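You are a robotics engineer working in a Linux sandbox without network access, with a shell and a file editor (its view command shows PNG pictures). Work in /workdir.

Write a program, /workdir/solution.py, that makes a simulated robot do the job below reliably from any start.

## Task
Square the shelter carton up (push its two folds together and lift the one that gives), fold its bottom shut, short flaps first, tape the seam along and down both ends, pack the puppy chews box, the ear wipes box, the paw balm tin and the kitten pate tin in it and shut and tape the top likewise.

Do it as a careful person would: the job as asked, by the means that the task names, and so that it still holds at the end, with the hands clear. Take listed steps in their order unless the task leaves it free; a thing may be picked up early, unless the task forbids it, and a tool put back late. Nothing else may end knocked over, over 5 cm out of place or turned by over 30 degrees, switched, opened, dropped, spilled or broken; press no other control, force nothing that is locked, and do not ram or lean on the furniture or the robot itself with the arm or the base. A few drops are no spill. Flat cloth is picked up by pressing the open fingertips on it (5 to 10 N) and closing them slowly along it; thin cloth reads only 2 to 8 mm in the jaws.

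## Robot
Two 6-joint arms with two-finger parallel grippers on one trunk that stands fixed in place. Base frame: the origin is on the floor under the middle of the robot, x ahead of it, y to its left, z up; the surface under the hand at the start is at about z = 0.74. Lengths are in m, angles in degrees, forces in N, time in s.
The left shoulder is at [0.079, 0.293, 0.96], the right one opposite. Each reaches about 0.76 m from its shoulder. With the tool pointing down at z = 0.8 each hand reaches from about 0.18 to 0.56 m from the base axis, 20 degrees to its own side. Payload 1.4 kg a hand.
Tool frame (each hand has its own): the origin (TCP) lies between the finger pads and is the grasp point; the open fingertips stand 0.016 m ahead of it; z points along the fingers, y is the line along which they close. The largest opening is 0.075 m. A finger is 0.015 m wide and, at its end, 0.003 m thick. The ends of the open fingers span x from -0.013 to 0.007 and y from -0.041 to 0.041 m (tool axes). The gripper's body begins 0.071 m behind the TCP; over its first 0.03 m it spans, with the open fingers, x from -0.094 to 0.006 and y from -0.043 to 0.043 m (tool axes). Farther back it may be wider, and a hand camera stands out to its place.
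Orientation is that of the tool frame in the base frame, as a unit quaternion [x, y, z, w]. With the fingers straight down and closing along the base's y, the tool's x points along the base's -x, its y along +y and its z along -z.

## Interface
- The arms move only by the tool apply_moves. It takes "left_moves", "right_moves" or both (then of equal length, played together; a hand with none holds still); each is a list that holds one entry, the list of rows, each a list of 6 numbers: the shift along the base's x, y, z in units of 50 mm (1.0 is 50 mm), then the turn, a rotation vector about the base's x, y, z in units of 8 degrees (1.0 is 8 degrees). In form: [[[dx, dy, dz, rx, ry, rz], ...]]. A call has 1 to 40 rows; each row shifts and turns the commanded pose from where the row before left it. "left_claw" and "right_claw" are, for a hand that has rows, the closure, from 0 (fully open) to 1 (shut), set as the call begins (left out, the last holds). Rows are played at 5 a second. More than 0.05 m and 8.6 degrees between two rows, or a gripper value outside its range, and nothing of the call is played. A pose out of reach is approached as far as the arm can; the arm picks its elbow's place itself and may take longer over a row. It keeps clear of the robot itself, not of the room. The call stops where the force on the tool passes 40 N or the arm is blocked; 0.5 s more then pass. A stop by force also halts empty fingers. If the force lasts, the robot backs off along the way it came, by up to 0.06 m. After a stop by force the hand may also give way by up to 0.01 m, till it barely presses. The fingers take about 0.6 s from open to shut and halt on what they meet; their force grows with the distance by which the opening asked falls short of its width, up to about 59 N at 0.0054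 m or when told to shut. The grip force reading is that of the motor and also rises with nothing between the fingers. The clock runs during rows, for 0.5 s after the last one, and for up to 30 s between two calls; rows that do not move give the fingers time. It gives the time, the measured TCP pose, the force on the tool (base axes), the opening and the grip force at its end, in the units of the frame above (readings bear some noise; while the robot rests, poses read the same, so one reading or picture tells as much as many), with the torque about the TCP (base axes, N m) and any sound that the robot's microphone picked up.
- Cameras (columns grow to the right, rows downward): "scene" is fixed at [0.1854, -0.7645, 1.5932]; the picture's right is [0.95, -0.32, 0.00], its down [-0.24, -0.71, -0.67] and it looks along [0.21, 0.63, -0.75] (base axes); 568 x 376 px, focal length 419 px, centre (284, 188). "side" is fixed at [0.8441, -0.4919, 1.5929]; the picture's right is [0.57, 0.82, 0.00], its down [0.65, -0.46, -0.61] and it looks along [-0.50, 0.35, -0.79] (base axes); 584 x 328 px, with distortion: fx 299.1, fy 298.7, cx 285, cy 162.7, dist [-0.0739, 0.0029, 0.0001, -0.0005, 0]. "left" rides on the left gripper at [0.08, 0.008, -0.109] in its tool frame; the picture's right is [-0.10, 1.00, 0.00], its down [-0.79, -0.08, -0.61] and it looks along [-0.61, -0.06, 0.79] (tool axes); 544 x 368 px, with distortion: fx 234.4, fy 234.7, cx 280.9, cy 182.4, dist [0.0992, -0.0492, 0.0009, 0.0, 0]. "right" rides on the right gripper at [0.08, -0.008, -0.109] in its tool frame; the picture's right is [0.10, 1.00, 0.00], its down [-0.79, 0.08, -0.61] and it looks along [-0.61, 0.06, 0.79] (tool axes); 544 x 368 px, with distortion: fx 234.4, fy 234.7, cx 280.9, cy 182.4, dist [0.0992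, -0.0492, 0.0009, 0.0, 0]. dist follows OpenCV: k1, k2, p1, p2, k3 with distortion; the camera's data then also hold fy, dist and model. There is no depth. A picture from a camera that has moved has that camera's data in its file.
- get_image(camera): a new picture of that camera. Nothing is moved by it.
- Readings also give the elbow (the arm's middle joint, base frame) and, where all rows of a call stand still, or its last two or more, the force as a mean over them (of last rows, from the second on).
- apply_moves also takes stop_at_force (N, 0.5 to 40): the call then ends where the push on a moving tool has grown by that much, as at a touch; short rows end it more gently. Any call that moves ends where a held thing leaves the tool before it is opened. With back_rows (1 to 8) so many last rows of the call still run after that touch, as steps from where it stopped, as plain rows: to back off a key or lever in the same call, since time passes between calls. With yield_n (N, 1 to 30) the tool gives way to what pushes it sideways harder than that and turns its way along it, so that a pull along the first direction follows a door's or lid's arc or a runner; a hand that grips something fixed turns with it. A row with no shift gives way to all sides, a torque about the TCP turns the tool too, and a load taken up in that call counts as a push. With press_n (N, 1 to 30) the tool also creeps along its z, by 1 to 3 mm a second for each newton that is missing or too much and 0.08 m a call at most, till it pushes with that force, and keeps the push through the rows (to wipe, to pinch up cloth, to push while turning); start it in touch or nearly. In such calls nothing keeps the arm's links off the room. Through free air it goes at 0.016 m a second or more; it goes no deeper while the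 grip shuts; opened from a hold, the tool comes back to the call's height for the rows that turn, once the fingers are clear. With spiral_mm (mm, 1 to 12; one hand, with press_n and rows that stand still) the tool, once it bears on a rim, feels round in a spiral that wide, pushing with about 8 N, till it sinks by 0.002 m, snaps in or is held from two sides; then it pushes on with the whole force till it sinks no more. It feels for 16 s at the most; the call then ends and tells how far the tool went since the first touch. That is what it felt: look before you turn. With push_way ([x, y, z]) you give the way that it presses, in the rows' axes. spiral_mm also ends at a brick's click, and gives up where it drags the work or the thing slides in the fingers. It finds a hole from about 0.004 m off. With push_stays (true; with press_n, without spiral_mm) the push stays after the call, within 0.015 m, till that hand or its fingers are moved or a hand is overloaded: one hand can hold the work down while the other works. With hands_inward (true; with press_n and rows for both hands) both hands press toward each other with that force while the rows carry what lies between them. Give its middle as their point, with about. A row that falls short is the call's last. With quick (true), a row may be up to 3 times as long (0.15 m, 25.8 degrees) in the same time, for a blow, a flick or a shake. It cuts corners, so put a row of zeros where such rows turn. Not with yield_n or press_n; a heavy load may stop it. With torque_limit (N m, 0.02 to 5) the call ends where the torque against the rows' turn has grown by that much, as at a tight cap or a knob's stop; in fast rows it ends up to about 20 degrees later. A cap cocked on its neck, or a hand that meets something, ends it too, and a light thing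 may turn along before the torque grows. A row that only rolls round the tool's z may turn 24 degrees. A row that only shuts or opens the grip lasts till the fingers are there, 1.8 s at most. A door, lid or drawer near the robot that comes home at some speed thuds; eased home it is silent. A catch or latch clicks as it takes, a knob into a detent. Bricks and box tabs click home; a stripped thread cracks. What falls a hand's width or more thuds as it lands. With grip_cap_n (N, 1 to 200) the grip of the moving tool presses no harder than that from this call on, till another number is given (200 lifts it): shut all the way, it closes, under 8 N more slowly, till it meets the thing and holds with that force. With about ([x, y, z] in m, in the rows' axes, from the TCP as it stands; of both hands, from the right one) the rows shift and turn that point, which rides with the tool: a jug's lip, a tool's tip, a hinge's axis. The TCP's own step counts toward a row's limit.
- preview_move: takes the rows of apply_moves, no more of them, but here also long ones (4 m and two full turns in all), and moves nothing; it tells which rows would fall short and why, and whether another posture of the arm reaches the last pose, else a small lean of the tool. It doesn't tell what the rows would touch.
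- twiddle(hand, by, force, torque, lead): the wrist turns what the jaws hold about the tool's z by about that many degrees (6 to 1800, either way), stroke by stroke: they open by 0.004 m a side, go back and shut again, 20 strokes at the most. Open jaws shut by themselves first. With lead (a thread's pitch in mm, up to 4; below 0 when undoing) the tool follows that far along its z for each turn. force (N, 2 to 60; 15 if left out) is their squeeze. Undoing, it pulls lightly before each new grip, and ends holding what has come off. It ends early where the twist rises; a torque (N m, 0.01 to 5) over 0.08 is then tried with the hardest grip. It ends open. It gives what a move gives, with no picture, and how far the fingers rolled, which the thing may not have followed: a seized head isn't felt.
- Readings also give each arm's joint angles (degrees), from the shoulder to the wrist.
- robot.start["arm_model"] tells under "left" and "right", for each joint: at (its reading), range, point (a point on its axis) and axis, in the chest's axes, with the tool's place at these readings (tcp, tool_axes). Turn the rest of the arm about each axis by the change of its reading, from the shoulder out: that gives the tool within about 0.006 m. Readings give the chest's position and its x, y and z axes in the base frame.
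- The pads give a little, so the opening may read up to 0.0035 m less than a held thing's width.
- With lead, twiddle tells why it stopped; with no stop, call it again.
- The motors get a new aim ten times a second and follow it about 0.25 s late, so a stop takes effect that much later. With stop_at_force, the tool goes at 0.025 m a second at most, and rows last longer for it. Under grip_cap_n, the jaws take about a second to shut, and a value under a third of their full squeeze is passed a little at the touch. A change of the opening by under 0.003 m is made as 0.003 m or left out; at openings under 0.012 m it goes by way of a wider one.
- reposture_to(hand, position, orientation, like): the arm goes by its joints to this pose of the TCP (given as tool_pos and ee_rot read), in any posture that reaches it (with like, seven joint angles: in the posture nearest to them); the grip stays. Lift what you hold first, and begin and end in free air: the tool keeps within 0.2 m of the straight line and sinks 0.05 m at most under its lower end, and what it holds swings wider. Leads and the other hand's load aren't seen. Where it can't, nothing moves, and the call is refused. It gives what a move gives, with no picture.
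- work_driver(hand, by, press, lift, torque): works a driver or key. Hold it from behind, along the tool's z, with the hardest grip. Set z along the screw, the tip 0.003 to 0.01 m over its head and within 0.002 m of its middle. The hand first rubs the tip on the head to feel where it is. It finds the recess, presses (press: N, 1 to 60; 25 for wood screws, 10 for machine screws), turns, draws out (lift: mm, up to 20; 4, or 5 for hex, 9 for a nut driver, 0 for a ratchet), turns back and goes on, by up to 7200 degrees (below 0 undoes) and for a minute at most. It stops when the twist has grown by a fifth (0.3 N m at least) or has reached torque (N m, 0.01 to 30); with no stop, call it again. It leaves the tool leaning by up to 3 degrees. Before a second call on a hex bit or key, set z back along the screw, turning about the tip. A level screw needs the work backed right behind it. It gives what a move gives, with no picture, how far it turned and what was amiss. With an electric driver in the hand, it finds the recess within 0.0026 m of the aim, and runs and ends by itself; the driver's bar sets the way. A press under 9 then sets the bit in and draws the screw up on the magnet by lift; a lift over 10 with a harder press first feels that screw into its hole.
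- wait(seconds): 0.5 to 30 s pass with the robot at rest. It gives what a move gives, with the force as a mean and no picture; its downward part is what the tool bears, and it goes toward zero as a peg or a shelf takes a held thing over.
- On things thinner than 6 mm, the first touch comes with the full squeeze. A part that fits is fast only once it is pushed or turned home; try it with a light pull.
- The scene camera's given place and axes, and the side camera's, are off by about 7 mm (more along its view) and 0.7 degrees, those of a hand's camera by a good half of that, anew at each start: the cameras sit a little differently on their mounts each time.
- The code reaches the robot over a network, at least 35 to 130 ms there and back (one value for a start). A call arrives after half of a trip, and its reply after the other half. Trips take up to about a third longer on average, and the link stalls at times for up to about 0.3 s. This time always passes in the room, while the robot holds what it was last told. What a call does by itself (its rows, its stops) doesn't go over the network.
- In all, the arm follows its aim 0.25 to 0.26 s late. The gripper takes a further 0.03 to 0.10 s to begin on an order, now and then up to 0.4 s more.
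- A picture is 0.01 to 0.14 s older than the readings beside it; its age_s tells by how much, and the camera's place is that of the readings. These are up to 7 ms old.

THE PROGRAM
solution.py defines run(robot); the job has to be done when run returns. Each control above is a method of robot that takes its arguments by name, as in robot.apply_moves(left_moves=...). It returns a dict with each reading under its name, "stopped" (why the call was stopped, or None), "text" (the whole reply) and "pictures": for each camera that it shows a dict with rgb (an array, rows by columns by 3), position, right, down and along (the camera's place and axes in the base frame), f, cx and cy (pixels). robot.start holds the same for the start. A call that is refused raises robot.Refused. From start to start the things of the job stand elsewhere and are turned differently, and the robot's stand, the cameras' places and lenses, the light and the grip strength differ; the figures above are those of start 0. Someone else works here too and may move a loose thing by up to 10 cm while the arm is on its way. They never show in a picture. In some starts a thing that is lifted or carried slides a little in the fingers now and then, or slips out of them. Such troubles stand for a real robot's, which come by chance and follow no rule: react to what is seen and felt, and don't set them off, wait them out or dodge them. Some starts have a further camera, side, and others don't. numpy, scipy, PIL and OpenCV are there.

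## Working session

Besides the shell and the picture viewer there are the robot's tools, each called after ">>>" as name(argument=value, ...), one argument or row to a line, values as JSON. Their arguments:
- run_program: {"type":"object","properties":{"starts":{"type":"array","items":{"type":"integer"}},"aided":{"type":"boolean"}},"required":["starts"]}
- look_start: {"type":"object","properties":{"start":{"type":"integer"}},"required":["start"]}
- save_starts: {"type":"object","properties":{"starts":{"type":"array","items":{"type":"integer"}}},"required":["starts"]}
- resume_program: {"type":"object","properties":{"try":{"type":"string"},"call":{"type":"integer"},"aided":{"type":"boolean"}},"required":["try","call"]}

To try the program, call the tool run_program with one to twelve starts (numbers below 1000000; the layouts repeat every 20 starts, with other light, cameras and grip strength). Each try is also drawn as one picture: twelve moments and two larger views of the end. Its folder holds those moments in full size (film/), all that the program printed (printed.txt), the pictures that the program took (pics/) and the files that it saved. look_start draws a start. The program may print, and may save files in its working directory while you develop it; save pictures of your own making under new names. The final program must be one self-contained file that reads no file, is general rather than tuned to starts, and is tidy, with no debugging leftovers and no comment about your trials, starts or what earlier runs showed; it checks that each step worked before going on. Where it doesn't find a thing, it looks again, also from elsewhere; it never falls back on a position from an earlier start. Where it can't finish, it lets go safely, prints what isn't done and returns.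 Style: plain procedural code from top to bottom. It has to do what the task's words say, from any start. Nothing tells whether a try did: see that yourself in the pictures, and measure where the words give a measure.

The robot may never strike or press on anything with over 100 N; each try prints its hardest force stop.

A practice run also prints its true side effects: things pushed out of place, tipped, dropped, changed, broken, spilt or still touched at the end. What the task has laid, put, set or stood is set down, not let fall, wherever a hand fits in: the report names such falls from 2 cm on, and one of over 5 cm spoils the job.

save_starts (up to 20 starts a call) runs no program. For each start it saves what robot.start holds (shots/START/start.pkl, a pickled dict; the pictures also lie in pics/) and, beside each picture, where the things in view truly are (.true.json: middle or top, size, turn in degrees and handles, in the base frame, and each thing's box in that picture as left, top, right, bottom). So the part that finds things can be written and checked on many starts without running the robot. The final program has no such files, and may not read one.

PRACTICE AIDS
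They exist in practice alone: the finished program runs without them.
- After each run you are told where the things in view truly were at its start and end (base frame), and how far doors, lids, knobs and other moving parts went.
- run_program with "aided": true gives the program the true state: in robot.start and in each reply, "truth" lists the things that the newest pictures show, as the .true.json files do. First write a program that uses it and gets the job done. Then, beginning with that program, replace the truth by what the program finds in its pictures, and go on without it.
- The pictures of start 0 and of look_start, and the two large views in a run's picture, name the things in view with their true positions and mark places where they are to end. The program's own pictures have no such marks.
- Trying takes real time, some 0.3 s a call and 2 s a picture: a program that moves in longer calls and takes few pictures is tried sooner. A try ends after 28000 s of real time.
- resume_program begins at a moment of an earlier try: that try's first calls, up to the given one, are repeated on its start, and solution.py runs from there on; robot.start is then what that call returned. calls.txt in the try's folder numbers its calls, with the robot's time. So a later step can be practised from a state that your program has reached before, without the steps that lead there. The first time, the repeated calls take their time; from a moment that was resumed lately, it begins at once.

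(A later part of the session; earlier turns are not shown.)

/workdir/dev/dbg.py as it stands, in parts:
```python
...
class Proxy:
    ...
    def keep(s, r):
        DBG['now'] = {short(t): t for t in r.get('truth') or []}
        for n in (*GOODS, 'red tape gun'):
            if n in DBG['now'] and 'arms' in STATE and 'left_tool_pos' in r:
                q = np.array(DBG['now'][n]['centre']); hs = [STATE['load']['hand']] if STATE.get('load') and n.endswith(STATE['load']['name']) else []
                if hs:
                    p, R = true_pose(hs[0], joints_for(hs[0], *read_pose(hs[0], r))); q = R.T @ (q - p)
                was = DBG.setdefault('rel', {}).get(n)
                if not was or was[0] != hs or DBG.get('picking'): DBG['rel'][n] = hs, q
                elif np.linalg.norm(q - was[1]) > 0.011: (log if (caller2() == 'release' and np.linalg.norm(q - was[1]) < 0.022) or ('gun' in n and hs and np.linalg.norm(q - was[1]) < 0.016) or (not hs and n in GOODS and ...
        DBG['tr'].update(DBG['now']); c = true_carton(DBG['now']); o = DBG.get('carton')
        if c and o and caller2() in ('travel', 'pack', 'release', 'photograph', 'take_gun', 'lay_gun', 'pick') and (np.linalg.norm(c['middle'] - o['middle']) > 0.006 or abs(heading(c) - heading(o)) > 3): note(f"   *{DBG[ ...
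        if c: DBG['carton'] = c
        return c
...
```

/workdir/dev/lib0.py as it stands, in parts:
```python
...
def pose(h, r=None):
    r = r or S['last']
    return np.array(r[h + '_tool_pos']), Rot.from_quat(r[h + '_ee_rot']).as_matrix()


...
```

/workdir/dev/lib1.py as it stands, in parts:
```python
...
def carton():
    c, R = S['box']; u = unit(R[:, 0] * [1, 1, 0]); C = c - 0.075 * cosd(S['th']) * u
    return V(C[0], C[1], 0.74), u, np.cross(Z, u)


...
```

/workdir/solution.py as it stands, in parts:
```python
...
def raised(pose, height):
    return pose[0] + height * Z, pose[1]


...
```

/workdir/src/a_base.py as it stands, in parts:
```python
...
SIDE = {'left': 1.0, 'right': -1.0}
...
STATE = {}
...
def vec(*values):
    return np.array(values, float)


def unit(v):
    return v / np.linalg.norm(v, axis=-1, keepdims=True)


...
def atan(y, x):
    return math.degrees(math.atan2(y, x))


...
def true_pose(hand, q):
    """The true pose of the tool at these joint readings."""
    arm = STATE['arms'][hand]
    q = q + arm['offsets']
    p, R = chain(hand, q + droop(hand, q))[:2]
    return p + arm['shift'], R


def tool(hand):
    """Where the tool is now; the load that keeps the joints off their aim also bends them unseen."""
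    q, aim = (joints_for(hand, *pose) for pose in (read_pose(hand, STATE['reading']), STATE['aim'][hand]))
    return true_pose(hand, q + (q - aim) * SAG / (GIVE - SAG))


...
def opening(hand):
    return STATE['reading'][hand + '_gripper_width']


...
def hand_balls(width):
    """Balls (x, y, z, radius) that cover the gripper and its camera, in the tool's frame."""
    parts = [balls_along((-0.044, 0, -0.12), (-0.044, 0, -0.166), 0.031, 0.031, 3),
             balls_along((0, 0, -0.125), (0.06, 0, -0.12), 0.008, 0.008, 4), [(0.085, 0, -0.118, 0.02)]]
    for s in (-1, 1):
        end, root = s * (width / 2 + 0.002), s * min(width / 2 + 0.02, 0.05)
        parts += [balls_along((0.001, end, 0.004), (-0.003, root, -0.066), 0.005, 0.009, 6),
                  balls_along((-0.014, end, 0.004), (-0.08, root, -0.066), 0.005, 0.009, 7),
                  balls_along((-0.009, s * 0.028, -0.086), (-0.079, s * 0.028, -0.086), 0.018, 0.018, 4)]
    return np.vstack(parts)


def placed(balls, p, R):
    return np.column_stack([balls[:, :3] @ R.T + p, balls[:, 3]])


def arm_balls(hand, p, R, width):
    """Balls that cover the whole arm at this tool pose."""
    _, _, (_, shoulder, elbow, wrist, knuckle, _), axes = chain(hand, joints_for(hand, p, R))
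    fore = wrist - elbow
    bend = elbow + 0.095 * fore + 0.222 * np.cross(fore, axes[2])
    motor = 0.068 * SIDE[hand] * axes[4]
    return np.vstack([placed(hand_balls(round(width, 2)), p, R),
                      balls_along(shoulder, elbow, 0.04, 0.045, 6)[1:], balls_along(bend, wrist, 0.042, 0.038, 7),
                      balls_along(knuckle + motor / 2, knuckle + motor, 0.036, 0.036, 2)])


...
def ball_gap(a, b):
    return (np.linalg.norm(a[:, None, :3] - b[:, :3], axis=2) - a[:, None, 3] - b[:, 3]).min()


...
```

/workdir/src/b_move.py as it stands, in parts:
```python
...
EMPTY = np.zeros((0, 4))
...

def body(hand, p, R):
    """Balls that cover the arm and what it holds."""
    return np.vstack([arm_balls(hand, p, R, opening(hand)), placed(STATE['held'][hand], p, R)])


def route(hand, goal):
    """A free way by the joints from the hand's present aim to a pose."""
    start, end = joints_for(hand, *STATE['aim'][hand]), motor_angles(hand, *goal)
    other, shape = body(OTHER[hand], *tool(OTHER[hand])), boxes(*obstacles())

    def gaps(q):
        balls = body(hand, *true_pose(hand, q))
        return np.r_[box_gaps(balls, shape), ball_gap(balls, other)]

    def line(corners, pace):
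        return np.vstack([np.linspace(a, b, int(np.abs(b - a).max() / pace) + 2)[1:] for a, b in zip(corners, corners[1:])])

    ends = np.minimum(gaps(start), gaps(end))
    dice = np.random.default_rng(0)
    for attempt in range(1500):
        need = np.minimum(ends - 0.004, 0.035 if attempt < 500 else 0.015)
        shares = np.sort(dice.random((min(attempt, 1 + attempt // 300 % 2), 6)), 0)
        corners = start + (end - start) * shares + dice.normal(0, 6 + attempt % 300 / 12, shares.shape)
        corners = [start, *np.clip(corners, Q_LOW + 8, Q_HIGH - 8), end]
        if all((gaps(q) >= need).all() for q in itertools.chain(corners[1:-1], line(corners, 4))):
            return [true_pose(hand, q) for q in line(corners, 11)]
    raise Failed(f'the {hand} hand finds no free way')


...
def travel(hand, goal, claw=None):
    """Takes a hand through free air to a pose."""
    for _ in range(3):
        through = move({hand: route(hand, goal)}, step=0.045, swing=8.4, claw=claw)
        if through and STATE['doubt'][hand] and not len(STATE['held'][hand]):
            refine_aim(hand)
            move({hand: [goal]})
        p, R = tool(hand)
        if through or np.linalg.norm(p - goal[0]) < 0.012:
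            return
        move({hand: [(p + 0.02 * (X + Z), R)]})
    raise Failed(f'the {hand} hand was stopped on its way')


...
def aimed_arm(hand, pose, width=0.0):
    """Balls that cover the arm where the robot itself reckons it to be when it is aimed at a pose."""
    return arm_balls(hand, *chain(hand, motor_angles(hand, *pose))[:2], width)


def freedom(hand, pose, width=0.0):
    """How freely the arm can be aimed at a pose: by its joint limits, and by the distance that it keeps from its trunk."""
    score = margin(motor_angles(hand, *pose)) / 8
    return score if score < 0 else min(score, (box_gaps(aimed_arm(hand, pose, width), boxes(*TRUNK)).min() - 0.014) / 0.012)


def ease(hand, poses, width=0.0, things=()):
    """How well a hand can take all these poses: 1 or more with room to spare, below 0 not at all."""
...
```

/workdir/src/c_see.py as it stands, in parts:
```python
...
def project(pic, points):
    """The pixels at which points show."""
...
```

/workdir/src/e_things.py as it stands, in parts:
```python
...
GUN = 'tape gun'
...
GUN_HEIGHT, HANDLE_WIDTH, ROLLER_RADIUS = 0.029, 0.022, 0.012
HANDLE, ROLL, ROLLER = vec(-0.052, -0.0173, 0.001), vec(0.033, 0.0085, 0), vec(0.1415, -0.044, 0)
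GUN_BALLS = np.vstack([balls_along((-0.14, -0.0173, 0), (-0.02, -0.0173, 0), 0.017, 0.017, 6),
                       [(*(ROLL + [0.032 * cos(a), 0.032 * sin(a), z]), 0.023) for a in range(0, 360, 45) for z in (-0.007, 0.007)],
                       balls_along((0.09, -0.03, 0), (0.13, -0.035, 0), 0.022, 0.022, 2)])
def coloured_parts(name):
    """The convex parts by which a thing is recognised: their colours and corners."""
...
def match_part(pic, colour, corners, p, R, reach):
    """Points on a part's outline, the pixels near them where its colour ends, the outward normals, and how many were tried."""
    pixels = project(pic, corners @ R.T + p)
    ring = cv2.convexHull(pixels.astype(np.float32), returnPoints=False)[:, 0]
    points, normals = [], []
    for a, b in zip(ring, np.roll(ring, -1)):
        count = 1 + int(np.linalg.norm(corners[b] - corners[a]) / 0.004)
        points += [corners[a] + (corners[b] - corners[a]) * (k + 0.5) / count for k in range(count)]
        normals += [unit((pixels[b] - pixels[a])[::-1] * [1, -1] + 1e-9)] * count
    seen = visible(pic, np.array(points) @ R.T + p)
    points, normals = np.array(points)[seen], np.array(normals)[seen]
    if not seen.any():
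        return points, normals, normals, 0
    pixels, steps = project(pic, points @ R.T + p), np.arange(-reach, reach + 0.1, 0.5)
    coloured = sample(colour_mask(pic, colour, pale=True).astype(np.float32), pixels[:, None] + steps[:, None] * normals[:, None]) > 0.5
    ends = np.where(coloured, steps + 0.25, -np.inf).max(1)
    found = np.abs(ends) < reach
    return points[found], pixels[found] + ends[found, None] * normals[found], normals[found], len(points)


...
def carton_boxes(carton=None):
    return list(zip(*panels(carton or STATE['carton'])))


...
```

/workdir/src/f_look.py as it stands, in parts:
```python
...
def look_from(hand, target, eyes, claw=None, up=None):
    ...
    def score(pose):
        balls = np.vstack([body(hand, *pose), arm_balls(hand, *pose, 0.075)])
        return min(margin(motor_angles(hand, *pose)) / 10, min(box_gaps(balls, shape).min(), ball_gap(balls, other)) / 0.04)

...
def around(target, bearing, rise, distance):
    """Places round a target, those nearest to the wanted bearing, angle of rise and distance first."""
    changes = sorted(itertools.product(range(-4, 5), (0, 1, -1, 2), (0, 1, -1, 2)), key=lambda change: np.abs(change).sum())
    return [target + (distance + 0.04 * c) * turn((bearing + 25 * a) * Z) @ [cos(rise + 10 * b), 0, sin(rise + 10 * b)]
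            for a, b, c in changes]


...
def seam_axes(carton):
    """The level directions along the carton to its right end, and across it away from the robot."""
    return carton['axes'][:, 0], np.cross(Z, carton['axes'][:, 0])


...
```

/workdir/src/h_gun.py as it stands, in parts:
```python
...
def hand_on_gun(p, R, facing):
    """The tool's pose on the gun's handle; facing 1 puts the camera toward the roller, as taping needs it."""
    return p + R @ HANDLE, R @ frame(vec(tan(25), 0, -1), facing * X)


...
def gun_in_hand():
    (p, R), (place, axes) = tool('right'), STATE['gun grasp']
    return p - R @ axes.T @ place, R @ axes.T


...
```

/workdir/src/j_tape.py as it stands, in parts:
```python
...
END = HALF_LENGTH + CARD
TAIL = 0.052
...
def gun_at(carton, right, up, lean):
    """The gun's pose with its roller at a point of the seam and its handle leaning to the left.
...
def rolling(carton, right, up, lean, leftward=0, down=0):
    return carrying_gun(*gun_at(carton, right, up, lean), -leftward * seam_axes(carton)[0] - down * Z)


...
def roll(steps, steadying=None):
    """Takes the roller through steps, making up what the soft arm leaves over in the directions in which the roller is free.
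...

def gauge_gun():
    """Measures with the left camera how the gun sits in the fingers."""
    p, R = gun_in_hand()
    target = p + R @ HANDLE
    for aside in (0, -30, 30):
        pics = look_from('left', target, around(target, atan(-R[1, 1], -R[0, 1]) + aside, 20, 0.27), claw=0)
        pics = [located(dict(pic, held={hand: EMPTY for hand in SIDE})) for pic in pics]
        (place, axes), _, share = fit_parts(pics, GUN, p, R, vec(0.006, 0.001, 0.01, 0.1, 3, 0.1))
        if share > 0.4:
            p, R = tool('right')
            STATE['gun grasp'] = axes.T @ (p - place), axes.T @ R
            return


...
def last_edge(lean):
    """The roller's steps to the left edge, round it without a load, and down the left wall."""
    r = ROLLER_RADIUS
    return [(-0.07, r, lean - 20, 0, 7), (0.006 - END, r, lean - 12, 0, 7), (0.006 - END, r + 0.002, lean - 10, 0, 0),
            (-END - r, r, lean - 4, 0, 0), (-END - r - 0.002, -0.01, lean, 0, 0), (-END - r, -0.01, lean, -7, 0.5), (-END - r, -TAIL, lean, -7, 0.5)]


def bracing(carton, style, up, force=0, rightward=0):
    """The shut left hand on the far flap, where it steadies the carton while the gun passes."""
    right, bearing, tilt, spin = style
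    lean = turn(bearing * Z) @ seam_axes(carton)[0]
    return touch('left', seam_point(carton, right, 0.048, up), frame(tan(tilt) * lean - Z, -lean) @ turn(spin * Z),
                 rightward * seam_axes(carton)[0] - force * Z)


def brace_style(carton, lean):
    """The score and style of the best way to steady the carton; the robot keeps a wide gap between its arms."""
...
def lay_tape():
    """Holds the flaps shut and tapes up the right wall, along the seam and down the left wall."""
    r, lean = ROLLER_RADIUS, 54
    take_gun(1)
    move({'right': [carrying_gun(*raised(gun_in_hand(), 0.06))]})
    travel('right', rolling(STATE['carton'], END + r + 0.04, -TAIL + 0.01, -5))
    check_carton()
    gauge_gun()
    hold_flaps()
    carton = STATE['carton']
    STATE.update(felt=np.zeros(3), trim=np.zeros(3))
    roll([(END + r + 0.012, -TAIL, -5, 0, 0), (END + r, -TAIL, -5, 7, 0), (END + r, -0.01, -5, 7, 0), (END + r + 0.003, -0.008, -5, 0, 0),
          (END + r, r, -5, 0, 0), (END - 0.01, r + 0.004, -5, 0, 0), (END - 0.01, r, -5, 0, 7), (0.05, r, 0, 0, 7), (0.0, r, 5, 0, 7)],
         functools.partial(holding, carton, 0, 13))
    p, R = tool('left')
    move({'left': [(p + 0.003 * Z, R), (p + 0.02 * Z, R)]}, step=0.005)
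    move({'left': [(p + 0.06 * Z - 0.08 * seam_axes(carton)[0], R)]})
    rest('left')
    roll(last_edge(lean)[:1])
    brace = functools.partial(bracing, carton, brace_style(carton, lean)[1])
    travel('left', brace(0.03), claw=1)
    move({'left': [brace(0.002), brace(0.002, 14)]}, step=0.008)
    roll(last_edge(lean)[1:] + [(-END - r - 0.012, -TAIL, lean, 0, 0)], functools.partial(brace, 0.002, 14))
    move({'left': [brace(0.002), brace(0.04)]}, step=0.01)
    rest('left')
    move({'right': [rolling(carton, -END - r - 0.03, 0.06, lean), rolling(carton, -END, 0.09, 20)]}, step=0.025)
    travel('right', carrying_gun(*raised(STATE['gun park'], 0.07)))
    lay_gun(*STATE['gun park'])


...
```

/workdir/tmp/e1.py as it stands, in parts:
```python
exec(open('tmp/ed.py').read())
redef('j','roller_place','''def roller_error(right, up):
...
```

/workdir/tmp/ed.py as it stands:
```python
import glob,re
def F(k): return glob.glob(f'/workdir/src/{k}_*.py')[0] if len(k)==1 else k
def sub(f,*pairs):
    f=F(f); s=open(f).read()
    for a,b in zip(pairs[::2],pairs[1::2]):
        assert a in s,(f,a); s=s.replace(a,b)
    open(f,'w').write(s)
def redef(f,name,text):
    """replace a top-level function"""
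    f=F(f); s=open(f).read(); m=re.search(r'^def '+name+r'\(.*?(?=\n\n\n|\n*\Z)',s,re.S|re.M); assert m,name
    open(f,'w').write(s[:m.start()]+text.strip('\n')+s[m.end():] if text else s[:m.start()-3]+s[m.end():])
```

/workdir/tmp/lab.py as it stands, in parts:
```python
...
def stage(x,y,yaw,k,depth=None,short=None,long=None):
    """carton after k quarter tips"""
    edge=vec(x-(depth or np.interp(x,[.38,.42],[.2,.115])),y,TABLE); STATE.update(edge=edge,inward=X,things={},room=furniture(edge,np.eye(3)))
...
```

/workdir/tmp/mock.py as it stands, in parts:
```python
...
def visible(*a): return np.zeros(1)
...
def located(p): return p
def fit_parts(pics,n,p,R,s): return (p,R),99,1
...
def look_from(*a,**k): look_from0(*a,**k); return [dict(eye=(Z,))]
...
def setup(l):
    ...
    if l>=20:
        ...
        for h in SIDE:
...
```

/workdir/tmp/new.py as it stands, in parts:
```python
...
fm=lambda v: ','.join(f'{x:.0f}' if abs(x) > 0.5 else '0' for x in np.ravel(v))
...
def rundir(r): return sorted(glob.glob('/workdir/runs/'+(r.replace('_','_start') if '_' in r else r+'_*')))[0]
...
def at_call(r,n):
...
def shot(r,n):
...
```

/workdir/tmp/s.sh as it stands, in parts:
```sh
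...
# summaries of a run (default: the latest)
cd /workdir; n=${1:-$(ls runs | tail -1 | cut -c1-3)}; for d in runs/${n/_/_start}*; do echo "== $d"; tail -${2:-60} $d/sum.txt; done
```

View /workdir/tmp/m.png

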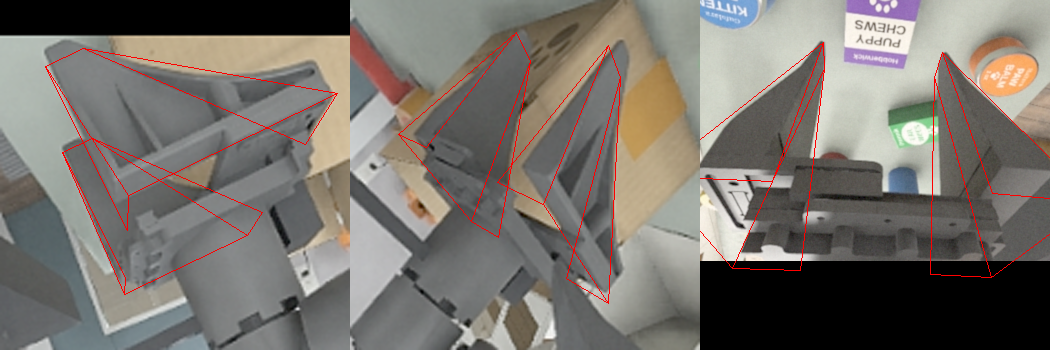

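```bash
cd /workdir; cat > tmp/e.py <<'E'
exec(open('tmp/ed.py').read())
sub('a',"s * min(width / 2 + 0.02, 0.05)","s * (width / 2 + 0.022)","(-0.003, root, -0.066), 0.005, 0.009, 6)","(-0.005, root, -0.063), 0.005, 0.009, 6)","(-0.08, root, -0.066), 0.005, 0.009, 7)","(-0.08, root, -0.064), 0.005, 0.009, 7)","round(width, 2)","round(width, 3)")
sub('b',"def body(hand, p, R):","def body(hand, p, R, width=0.0):","arm_balls(hand, p, R, opening(hand))","arm_balls(hand, p, R, max(width, opening(hand)))",
"def route(hand, goal):","def route(hand, goal, width):","from the hand's present aim to a pose.","from the hand's present aim to a pose, on which the fingers may open this wide.","body(hand, *true_pose(hand, q))","body(hand, *true_pose(hand, q), width)",
"route(hand, goal)}","route(hand, goal, 0 if claw is None else 0.075 * (1 - claw))}")
sub('f',"np.vstack([body(hand, *pose), arm_balls(hand, *pose, 0.075)])","body(hand, *pose, 0.075)")
E
python3 tmp/e.py; grep -E '^(29[4-7]|30[4-7]) ' runs/071_start8/log.txt | cut -c1-45 | tr '\n' ' '; echo; awk '/^## 19/{p=1} p&&/roller|!/' runs/071_start6/log.txt | awk '/bare/{exit} 1' | head -42 | sed 's/## *//; s/roller//; s/lay_tape heard://; s/ err [^ ]*//; s/ trim.*//; s/ true//; s/![0-9]*//' | tr '\n' '|' | cut -c1-900; cat > tmp/bare.py <<'E'
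exec(open('/workdir/tmp/new.py').read())
r,n=sys.argv[1].split(':'); ns=sorted(k for k in (int(os.path.basename(f)[1:4]) for f in glob.glob(rundir(r)+'/s???_*.png')) if k<=int(n))[-4:]
pics=[shot(r,k) for k in ns]; c=STATE['carton']; ims=[]
for pic in pics:
    if pic['name'] in SIDE: u,v=project(pic,c['middle']).astype(int); ims.append(cv2.copyMakeBorder(pic['rgb'][...,::-1],300,300,300,300,0)[v+170:v+430,u+160:u+440])
cv2.imwrite('/workdir/tmp/m.png',np.hstack(ims))
E
python3 tmp/bare.py 071_6:506
```

```text
294 pick |r 201,58,760 F3,1,5 | C 355,-233,79 295 pick |r 198,58,760 F0,0,2 w62 296 pick |r 199,58,760 F1,0,2 w72 297 pick |r 224,49,807 F0,0,0 | C 356,-233,79 304 pick |r 202,59,761 F2,-1,7 | C 355,-233,7 305 pick |r 200,60,760 F0,2,3 w62 306 pick |r 198,61,762 F1,0,7 w73 307 pick |r 224,52,806 F0,1,0 | C 356,-233,79 
 138,-52 -6,-3,1| 138,-52 -4,-2,1|     rip| 126,-52 6,-3,2|     rip| 126,-10 5,-8,-2| 128,-8 3,-3,3| 126,12 2,-4,0| 104,16 2,-5,0|     rip| 104,12 2,-7,0| 104,12 1,-6,0|     rip| 50,12 13,3,0|     rip| 50,12 4,-3,0|     rip| 0,12 5,-1,1|    travel heard: rip|     rip, rip, rip| -70,12 8,-1,3| -70,12 3,-3,3|     rip| -108,12 12,-8,4| -108,12 12,-11,3| -108,12 8,-15,4| -108,14 -4,-19,4| -108,14 -5,-14,3| -108,14 -15,-16,-9| -126,12 -9,-26,-8| -126,12 -2,-27,-5| -128,-10 0,-26,-3| -126,-10 1,-28,-4| -126,-52 2,-33,1| -138,-52 3,-28,1|    travel heard: snap| 138,-52 -6,-3,0| 138,-52 -2,-1,0|     rip| 126,-52 5,-1,1|     snap, rip, snap, rip| 126,-52 6,-1,0|
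```

```bash
cd /workdir; awk '$1>=475 && $1<=492 && $1+0==$1' runs/071_start6/log.txt | sed 's/ p90.*//; s/lay_tape //' | cut -c1-100; grep -E '^(2(2[0-9]|3[0-2])|28[4-9]|29[0-9]) ' runs/071_start1/log.txt | sed 's/ p-9.*//; s/lay_tape //; s/|r.*| C/C/' | awk 'NR%2==1' | cut -c1-100
```

```text
475 travel |l 237,577,1058 F0,0,-1
476 |r 287,-30,1027 F0,-2,4
477 |r 282,-26,1027 F1,-1,3
478 travel |l 358,-91,872 F5,2,1 w0
479 |l 356,-91,844 F0,0,14
480 |l 356,-90,844 F1,2,15 |r 252,21,1010 F0,-3,2
481 |l 357,-90,844 F2,3,14 |r 255,26,1007 F-4,-6,2
482 |l 357,-90,844 F2,3,13 |r 258,32,1006 F-3,-8,2
483 |l 357,-90,844 F2,4,14 |r 257,45,1009 F-4,-2,-2
484 |l 357,-90,844 F2,3,15 |r 258,42,1010 F-4,-1,-2
485 |l 357,-90,844 F1,4,16 |r 255,44,1006 F0,1,-3
486 |l 357,-90,844 F0,2,16 |r 236,63,995 F0,-2,-5
487 |l 357,-90,844 F0,4,16 |r 238,55,998 F0,2,-4
488 |l 357,-90,844 F0,3,16 |r 234,65,968 F1,-1,-4
489 |l 356,-89,842 F1,1,16 |r 236,61,971 F-3,6,-4
490 |l 356,-89,842 F1,1,16 |r 249,66,926 F-4,7,-4
491 |l 358,-91,844 F0,3,16 |r 243,80,924 F1,-1,-5
492 |l 353,-91,883 F-1,0,0
220 |l 379,-62,918 F-1,0,16 |r 245,52,1080 F0,2,-2
222 |l 379,-62,918 F1,0,14 C 384,-141,866 y35
224 |l 379,-63,918 F-1,-1,14 C 382,-142,866 y35
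226 |l 374,-61,918 F2,-2,16 |r 240,65,1039 F-7,9,8
228 |l 377,-61,918 F0,1,16 C 419,-154,866 y51
230 |l 377,-61,918 F0,2,16 |r 233,82,995 F0,1,-4
232 travel |l 249,573,1050 F-1,-1,-1
285 |l 445,-108,916 F1,-2,13
287 |l 444,-108,916 F0,-1,15 |r 259,3,1069 F0,0,-4
289 |l 444,-108,916 F1,0,13 |r 266,1,1095 F-2,1,-2
291 |l 444,-108,916 F0,-1,14 C 422,-153,866 y52
293 |l 444,-108,916 F1,0,14 |r 227,23,1041 F0,-1,-4
295 |l 442,-109,916 F3,-2,15 |r 231,22,1043 F-5,3,-4
297 |l 444,-108,916 F0,0,15 |r 220,32,1002 F0,-1,-4
299 travel |l 252,570,1048 F1,1,0 | C 422,-152,866 y52
```

```bash
cd /workdir; awk '$1==219{p=1} p&&/roller/{print} $1==231{exit}' runs/071_start1/log.txt | sed 's/## *roller//' | tr '\n' '|'; cat > tmp/gg.py <<'E'
"""gg.py RUN...: all gauge pictures; pictures of those named in SHOW"""
exec(open('/workdir/tmp/new.py').read())
def gun_off(p, R, t):
    c, h = R.T @ (t['centre'] - p), R.T @ (t['handles'][0] - p)
    return vec(c[0], c[2], c[2] + (c[2] - h[2]) * 0.1415 / (c[0] - h[0])) * 1000
ims=[]
for d in sorted(sum((glob.glob(f'/workdir/runs/{r}*') for r in sys.argv[1:]),[])):
  r=d.split('/')[-1].replace('start','')
  for n in [int(l.split('gauge')[0].split()[-1]) for l in open(d+'/sum.txt') if 'gauge' in l]:
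    pic=shot(r,n); pic=pic if pic['name']=='left' else shot(r,n-1); t=pic['tr']['red tape gun']; p,R=gun_in_hand(); pic=located(dict(pic, held={hand: EMPTY for hand in SIDE}))
    f=fit_parts([pic], GUN, p, R, vec(0.006, 0.001, 0.01, 0.1, 3, 0.1)); e=pic['true']['middle']-STATE['carton']['middle']
    print(f'{r}:{n}',fm(gun_off(p,R,t)),'>',fm(gun_off(*f[0],t)),f'{f[2]:.2f}/{f[1]} C{e@R[:,2]*1000:.0f} v{fm(100*R.T@unit(pic["eye"][0]-p-R@ROLL))}',end=' | ')
    if f'{r}:{n}' in os.environ.get('SHOW',''):
        u,v=project(pic,p).astype(int); im=pic['rgb'][...,::-1].copy()
        for _,P in coloured_parts(GUN): cv2.polylines(im,[cv2.convexHull(project(pic,P@f[0][1].T+f[0][0]).round().astype(np.int32))],True,(0,255,0),1)
        ims.append(cv2.copyMakeBorder(im,300,300,300,300,0)[v+180:v+420,u+130:u+470])
if ims: cv2.imwrite('/workdir/tmp/m.png',np.hstack(ims))
E
echo; SHOW="071_1:191 071_7:498 071_3:179" python3 tmp/gg.py 071
```

```text
 -108,14 err -13,6,-2 true -14,-16,-9 trim 3,-6,6 felt 4,0,1| -126,12 err 9,-3,4 true 9,-26,-3 trim 13,-11,9 felt 4,0,1| -126,12 err 8,-2,3 true 8,-25,-4 trim 9,-8,7 felt 4,0,1| -128,-10 err 13,1,26 true 11,-22,19 trim 9,-8,7 felt 4,0,1| -128,-10 err 12,-1,26 true 10,-20,20 trim 2,-9,-3 felt 4,0,1| -128,-10 err 12,-2,24 true 9,-22,18 trim -5,-9,-12 felt 4,0,1| -126,-10 err 28,-14,25 true 7,-28,20 trim -11,-7,-20 felt 4,0,1| -126,-10 err 31,-8,26 true 8,-26,21 trim -11,3,-20 felt 4,0,1| -126,-52 err 67,-31,65 true 4,-69,63 trim -11,3,-20 felt 4,0,1| -138,-52 err -12,3,-24 true -56,-16,-28 trim -11,3,-20 felt 4,0,1| -138,-52 err -2,1,-16 true -48,-20,-21 trim -1,0,-10 felt 4,0,1| -138,-52 err 2,2,-7 true -45,-23,-11 trim 3,-1,-1 felt 4,0,1|
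071_1:191 3,9,12 > -2,1,-1 0.39/37 C-5 v-47,-80,38 | 071_1:261 2,11,17 > -2,1,0 0.54/64 C-0 v-45,-81,39 | 071_12:197 2,2,0 > 1,-2,-3 0.51/56 C-3 v-45,-80,41 | 071_12:453 1,2,-1 > 0,-2,-3 0.61/68 C-2 v-44,-81,39 | 071_3:179 -3,-4,-3 > 1,-1,-1 0.45/66 C-2 v-50,-77,-40 | 071_3:423 0,-2,-3 > 1,-2,-3 0.44/64 C-2 v-49,-77,-41 | 071_6:178 0,-1,-4 > 0,3,1 0.44/61 C-2 v-50,-77,-39 | 071_6:455 1,0,-4 > 0,0,-2 0.64/72 C-2 v-45,-80,39 | 071_6:519 -3,-1,-5 > 0,1,-1 0.40/53 C-2 v-49,-78,-40 | 071_6:584 -3,-2,-6 > 1,1,0 0.41/54 C-2 v-49,-78,-39 | 071_7:203 0,-4,-6 > 3,8,9 0.45/67 C3 v-50,-80,-32 | 071_7:498 0,-5,-7 > 4,12,13 0.43/66 C3 v-52,-77,-38 | 071_8:176 -3,-1,-3 > 1,1,0 0.43/59 C-1 v-50,-77,-38 | 
```

View /workdir/tmp/m.png

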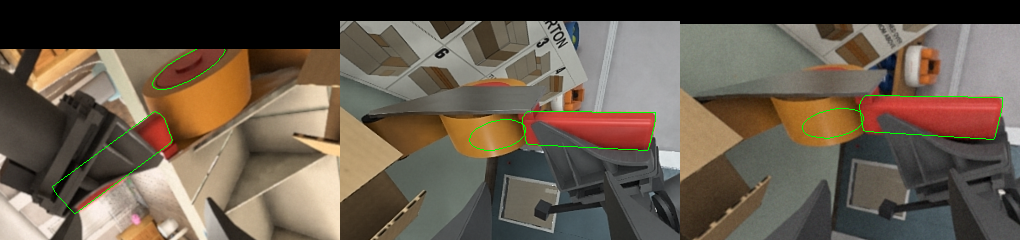

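```bash
cd /workdir; cat > tmp/e.py <<'E'
exec(open('tmp/ed.py').read())
sub('e',"    seen = visible(pic, np.array(points) @ R.T + p)\n","    seen = visible(pic, np.array(points) @ R.T + p) & (np.ptp(corners[:, 2]) > 0 or (pic['eye'][0] - p) @ R[:, 2] > 0.06)\n")
redef('j','gauge_gun','''
def gauge_gun():
    """Measures with the left camera, from both sides of the seam, how the gun sits in the fingers."""
    p, R = gun_in_hand()
    pics = [look_from('left', p, around(p, atan(-R[1, 1], -R[0, 1]) + aside, 25, 0.28), claw=0)[0] for aside in (-25, 25)]
    pics = [located(dict(pic, held={hand: EMPTY for hand in SIDE})) for pic in pics]
    (place, axes), _, share = fit_parts(pics, GUN, p, R, vec(0.006, 0.001, 0.01, 0.1, 3, 0.1))
    if share > 0.3:
        p, R = tool('right')
        STATE['gun grasp'] = axes.T @ (p - place), axes.T @ R
''')
sub('j',"(-END - r, r, lean - 4, 0, 0), (-END - r - 0.002, -0.01, lean, 0, 0), (-END - r, -0.01, lean, -7, 0.5), (-END - r, -TAIL, lean, -7, 0.5)]",
"(-END - r - 0.008, r + 0.002, lean - 4, 0, 0), (-END - r - 0.008, -0.011, lean, 0, 0),\n            (-END - r, -0.011, lean, -7, 0.5), (-END - r, -TAIL, lean, -7, 0.5)]",
"    roll(last_edge(lean)[:1])\n","    STATE['felt'][0] = 0\n    roll(last_edge(lean)[:1])\n")
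E
python3 tmp/e.py; cat > tmp/t.py <<'E'
exec(open('/workdir/tmp/lab.py').read())
at=[]
for n in (479,480,481,482,483,484):
    at_call('071_6',n); L=arm_balls('left',*tool('left'),0.); at.append(fm([1000*ball_gap(L,placed(GUN_BALLS,*gun_in_hand())),1000*ball_gap(L,arm_balls('right',*tool('right'),.022))]))
print(at,brace_style(STATE['carton'],54))
setup(13)
def parts(carton,lean,style,away,pre):
    guns,arms,walls=pre; carton=dict(carton,middle=carton['middle']+(away-.048)*seam_axes(carton)[1]); pose = bracing(carton, style, 0.002)
    reach = min(ease('left', [pose, raised(pose, 0.03)], things=walls), freedom('left', bracing(carton, style, 0.002, 14)))
    if reach<0: return [reach]
    return [reach, ball_gap(arm_balls('left', *pose, 0.0), guns) / 0.022, (ball_gap(aimed_arm('left', bracing(carton, style, 0.002, 14)), arms) - 0.048) / 0.015]
from scipy.optimize import differential_evolution as de
for x,y,yaw in ((.345,-.17,30),(.345,-.17,24),(.345,-.21,30),(.345,-.25,30),(.345,-.21,23),(.365,-.21,30)):
    c=stage(x,y,yaw,3,depth=x-.13,short=90,long=90); STATE['gun grasp']=hand_on_gun(0*Z,np.eye(3),1); lean=54
    pre=np.vstack([placed(GUN_BALLS, *gun_at(c, *step[:3])) for step in last_edge(lean)]),np.vstack([aimed_arm('right', rolling(c, *step), HANDLE_WIDTH) for step in last_edge(lean)]),carton_boxes(c)
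    r=de(lambda v:-min(parts(c,lean,v[:4],v[4],pre)),[(-.07,.07),(-100,30),(25,72),(-120,90),(.045,.062)],maxiter=14,popsize=9,seed=1,polish=False)
    fr=[freedom('right',rolling(c,*s),.022) for s in [(END+.05,-TAIL,-5,0,0),(END+.012,-TAIL,-5,7,0)]+last_edge(lean)]
    print(x,y,yaw,f'gun {min(fr):.1f}#{np.argmin(fr)}','brace',np.round(parts(c,lean,r.x[:4],r.x[4],pre),1),fm(r.x*[1000,1,1,1,1000]))
E
python3 tmp/t.py
```

```text
['6,62', '4,47', '3,43', '-1,37', '-10,30', '-10,30'] (np.float64(-1.19747389627376), (-0.06, -30, 66, 10))
0.345 -0.17 30 gun 0.4#6 brace [-0.] 40,-52,58,61,58
0.345 -0.17 24 gun 1.0#7 brace [-0.] -1,-49,43,54,53
0.345 -0.21 30 gun 0.4#6 brace [2.9 2.  1.8] -69,-48,72,-31,62
0.345 -0.25 30 gun 0.4#6 brace [3.  2.4 2.3] -24,-48,72,-46,60
0.345 -0.21 23 gun 1.0#7 brace [-0.] 34,-30,30,79,53
0.365 -0.21 30 gun 1.2#7 brace [3.3 1.9 1.2] -69,-42,72,-62,60
```

```bash
cd /workdir && wc -l src/*
```

```text
  269 src/a_base.py
  169 src/b_move.py
  232 src/c_see.py
  152 src/d_survey.py
  120 src/e_things.py
  187 src/f_look.py
  163 src/g_goods.py
   79 src/h_gun.py
  369 src/i_carton.py
  170 src/j_tape.py
   76 src/k_run.py
 1986 total
```

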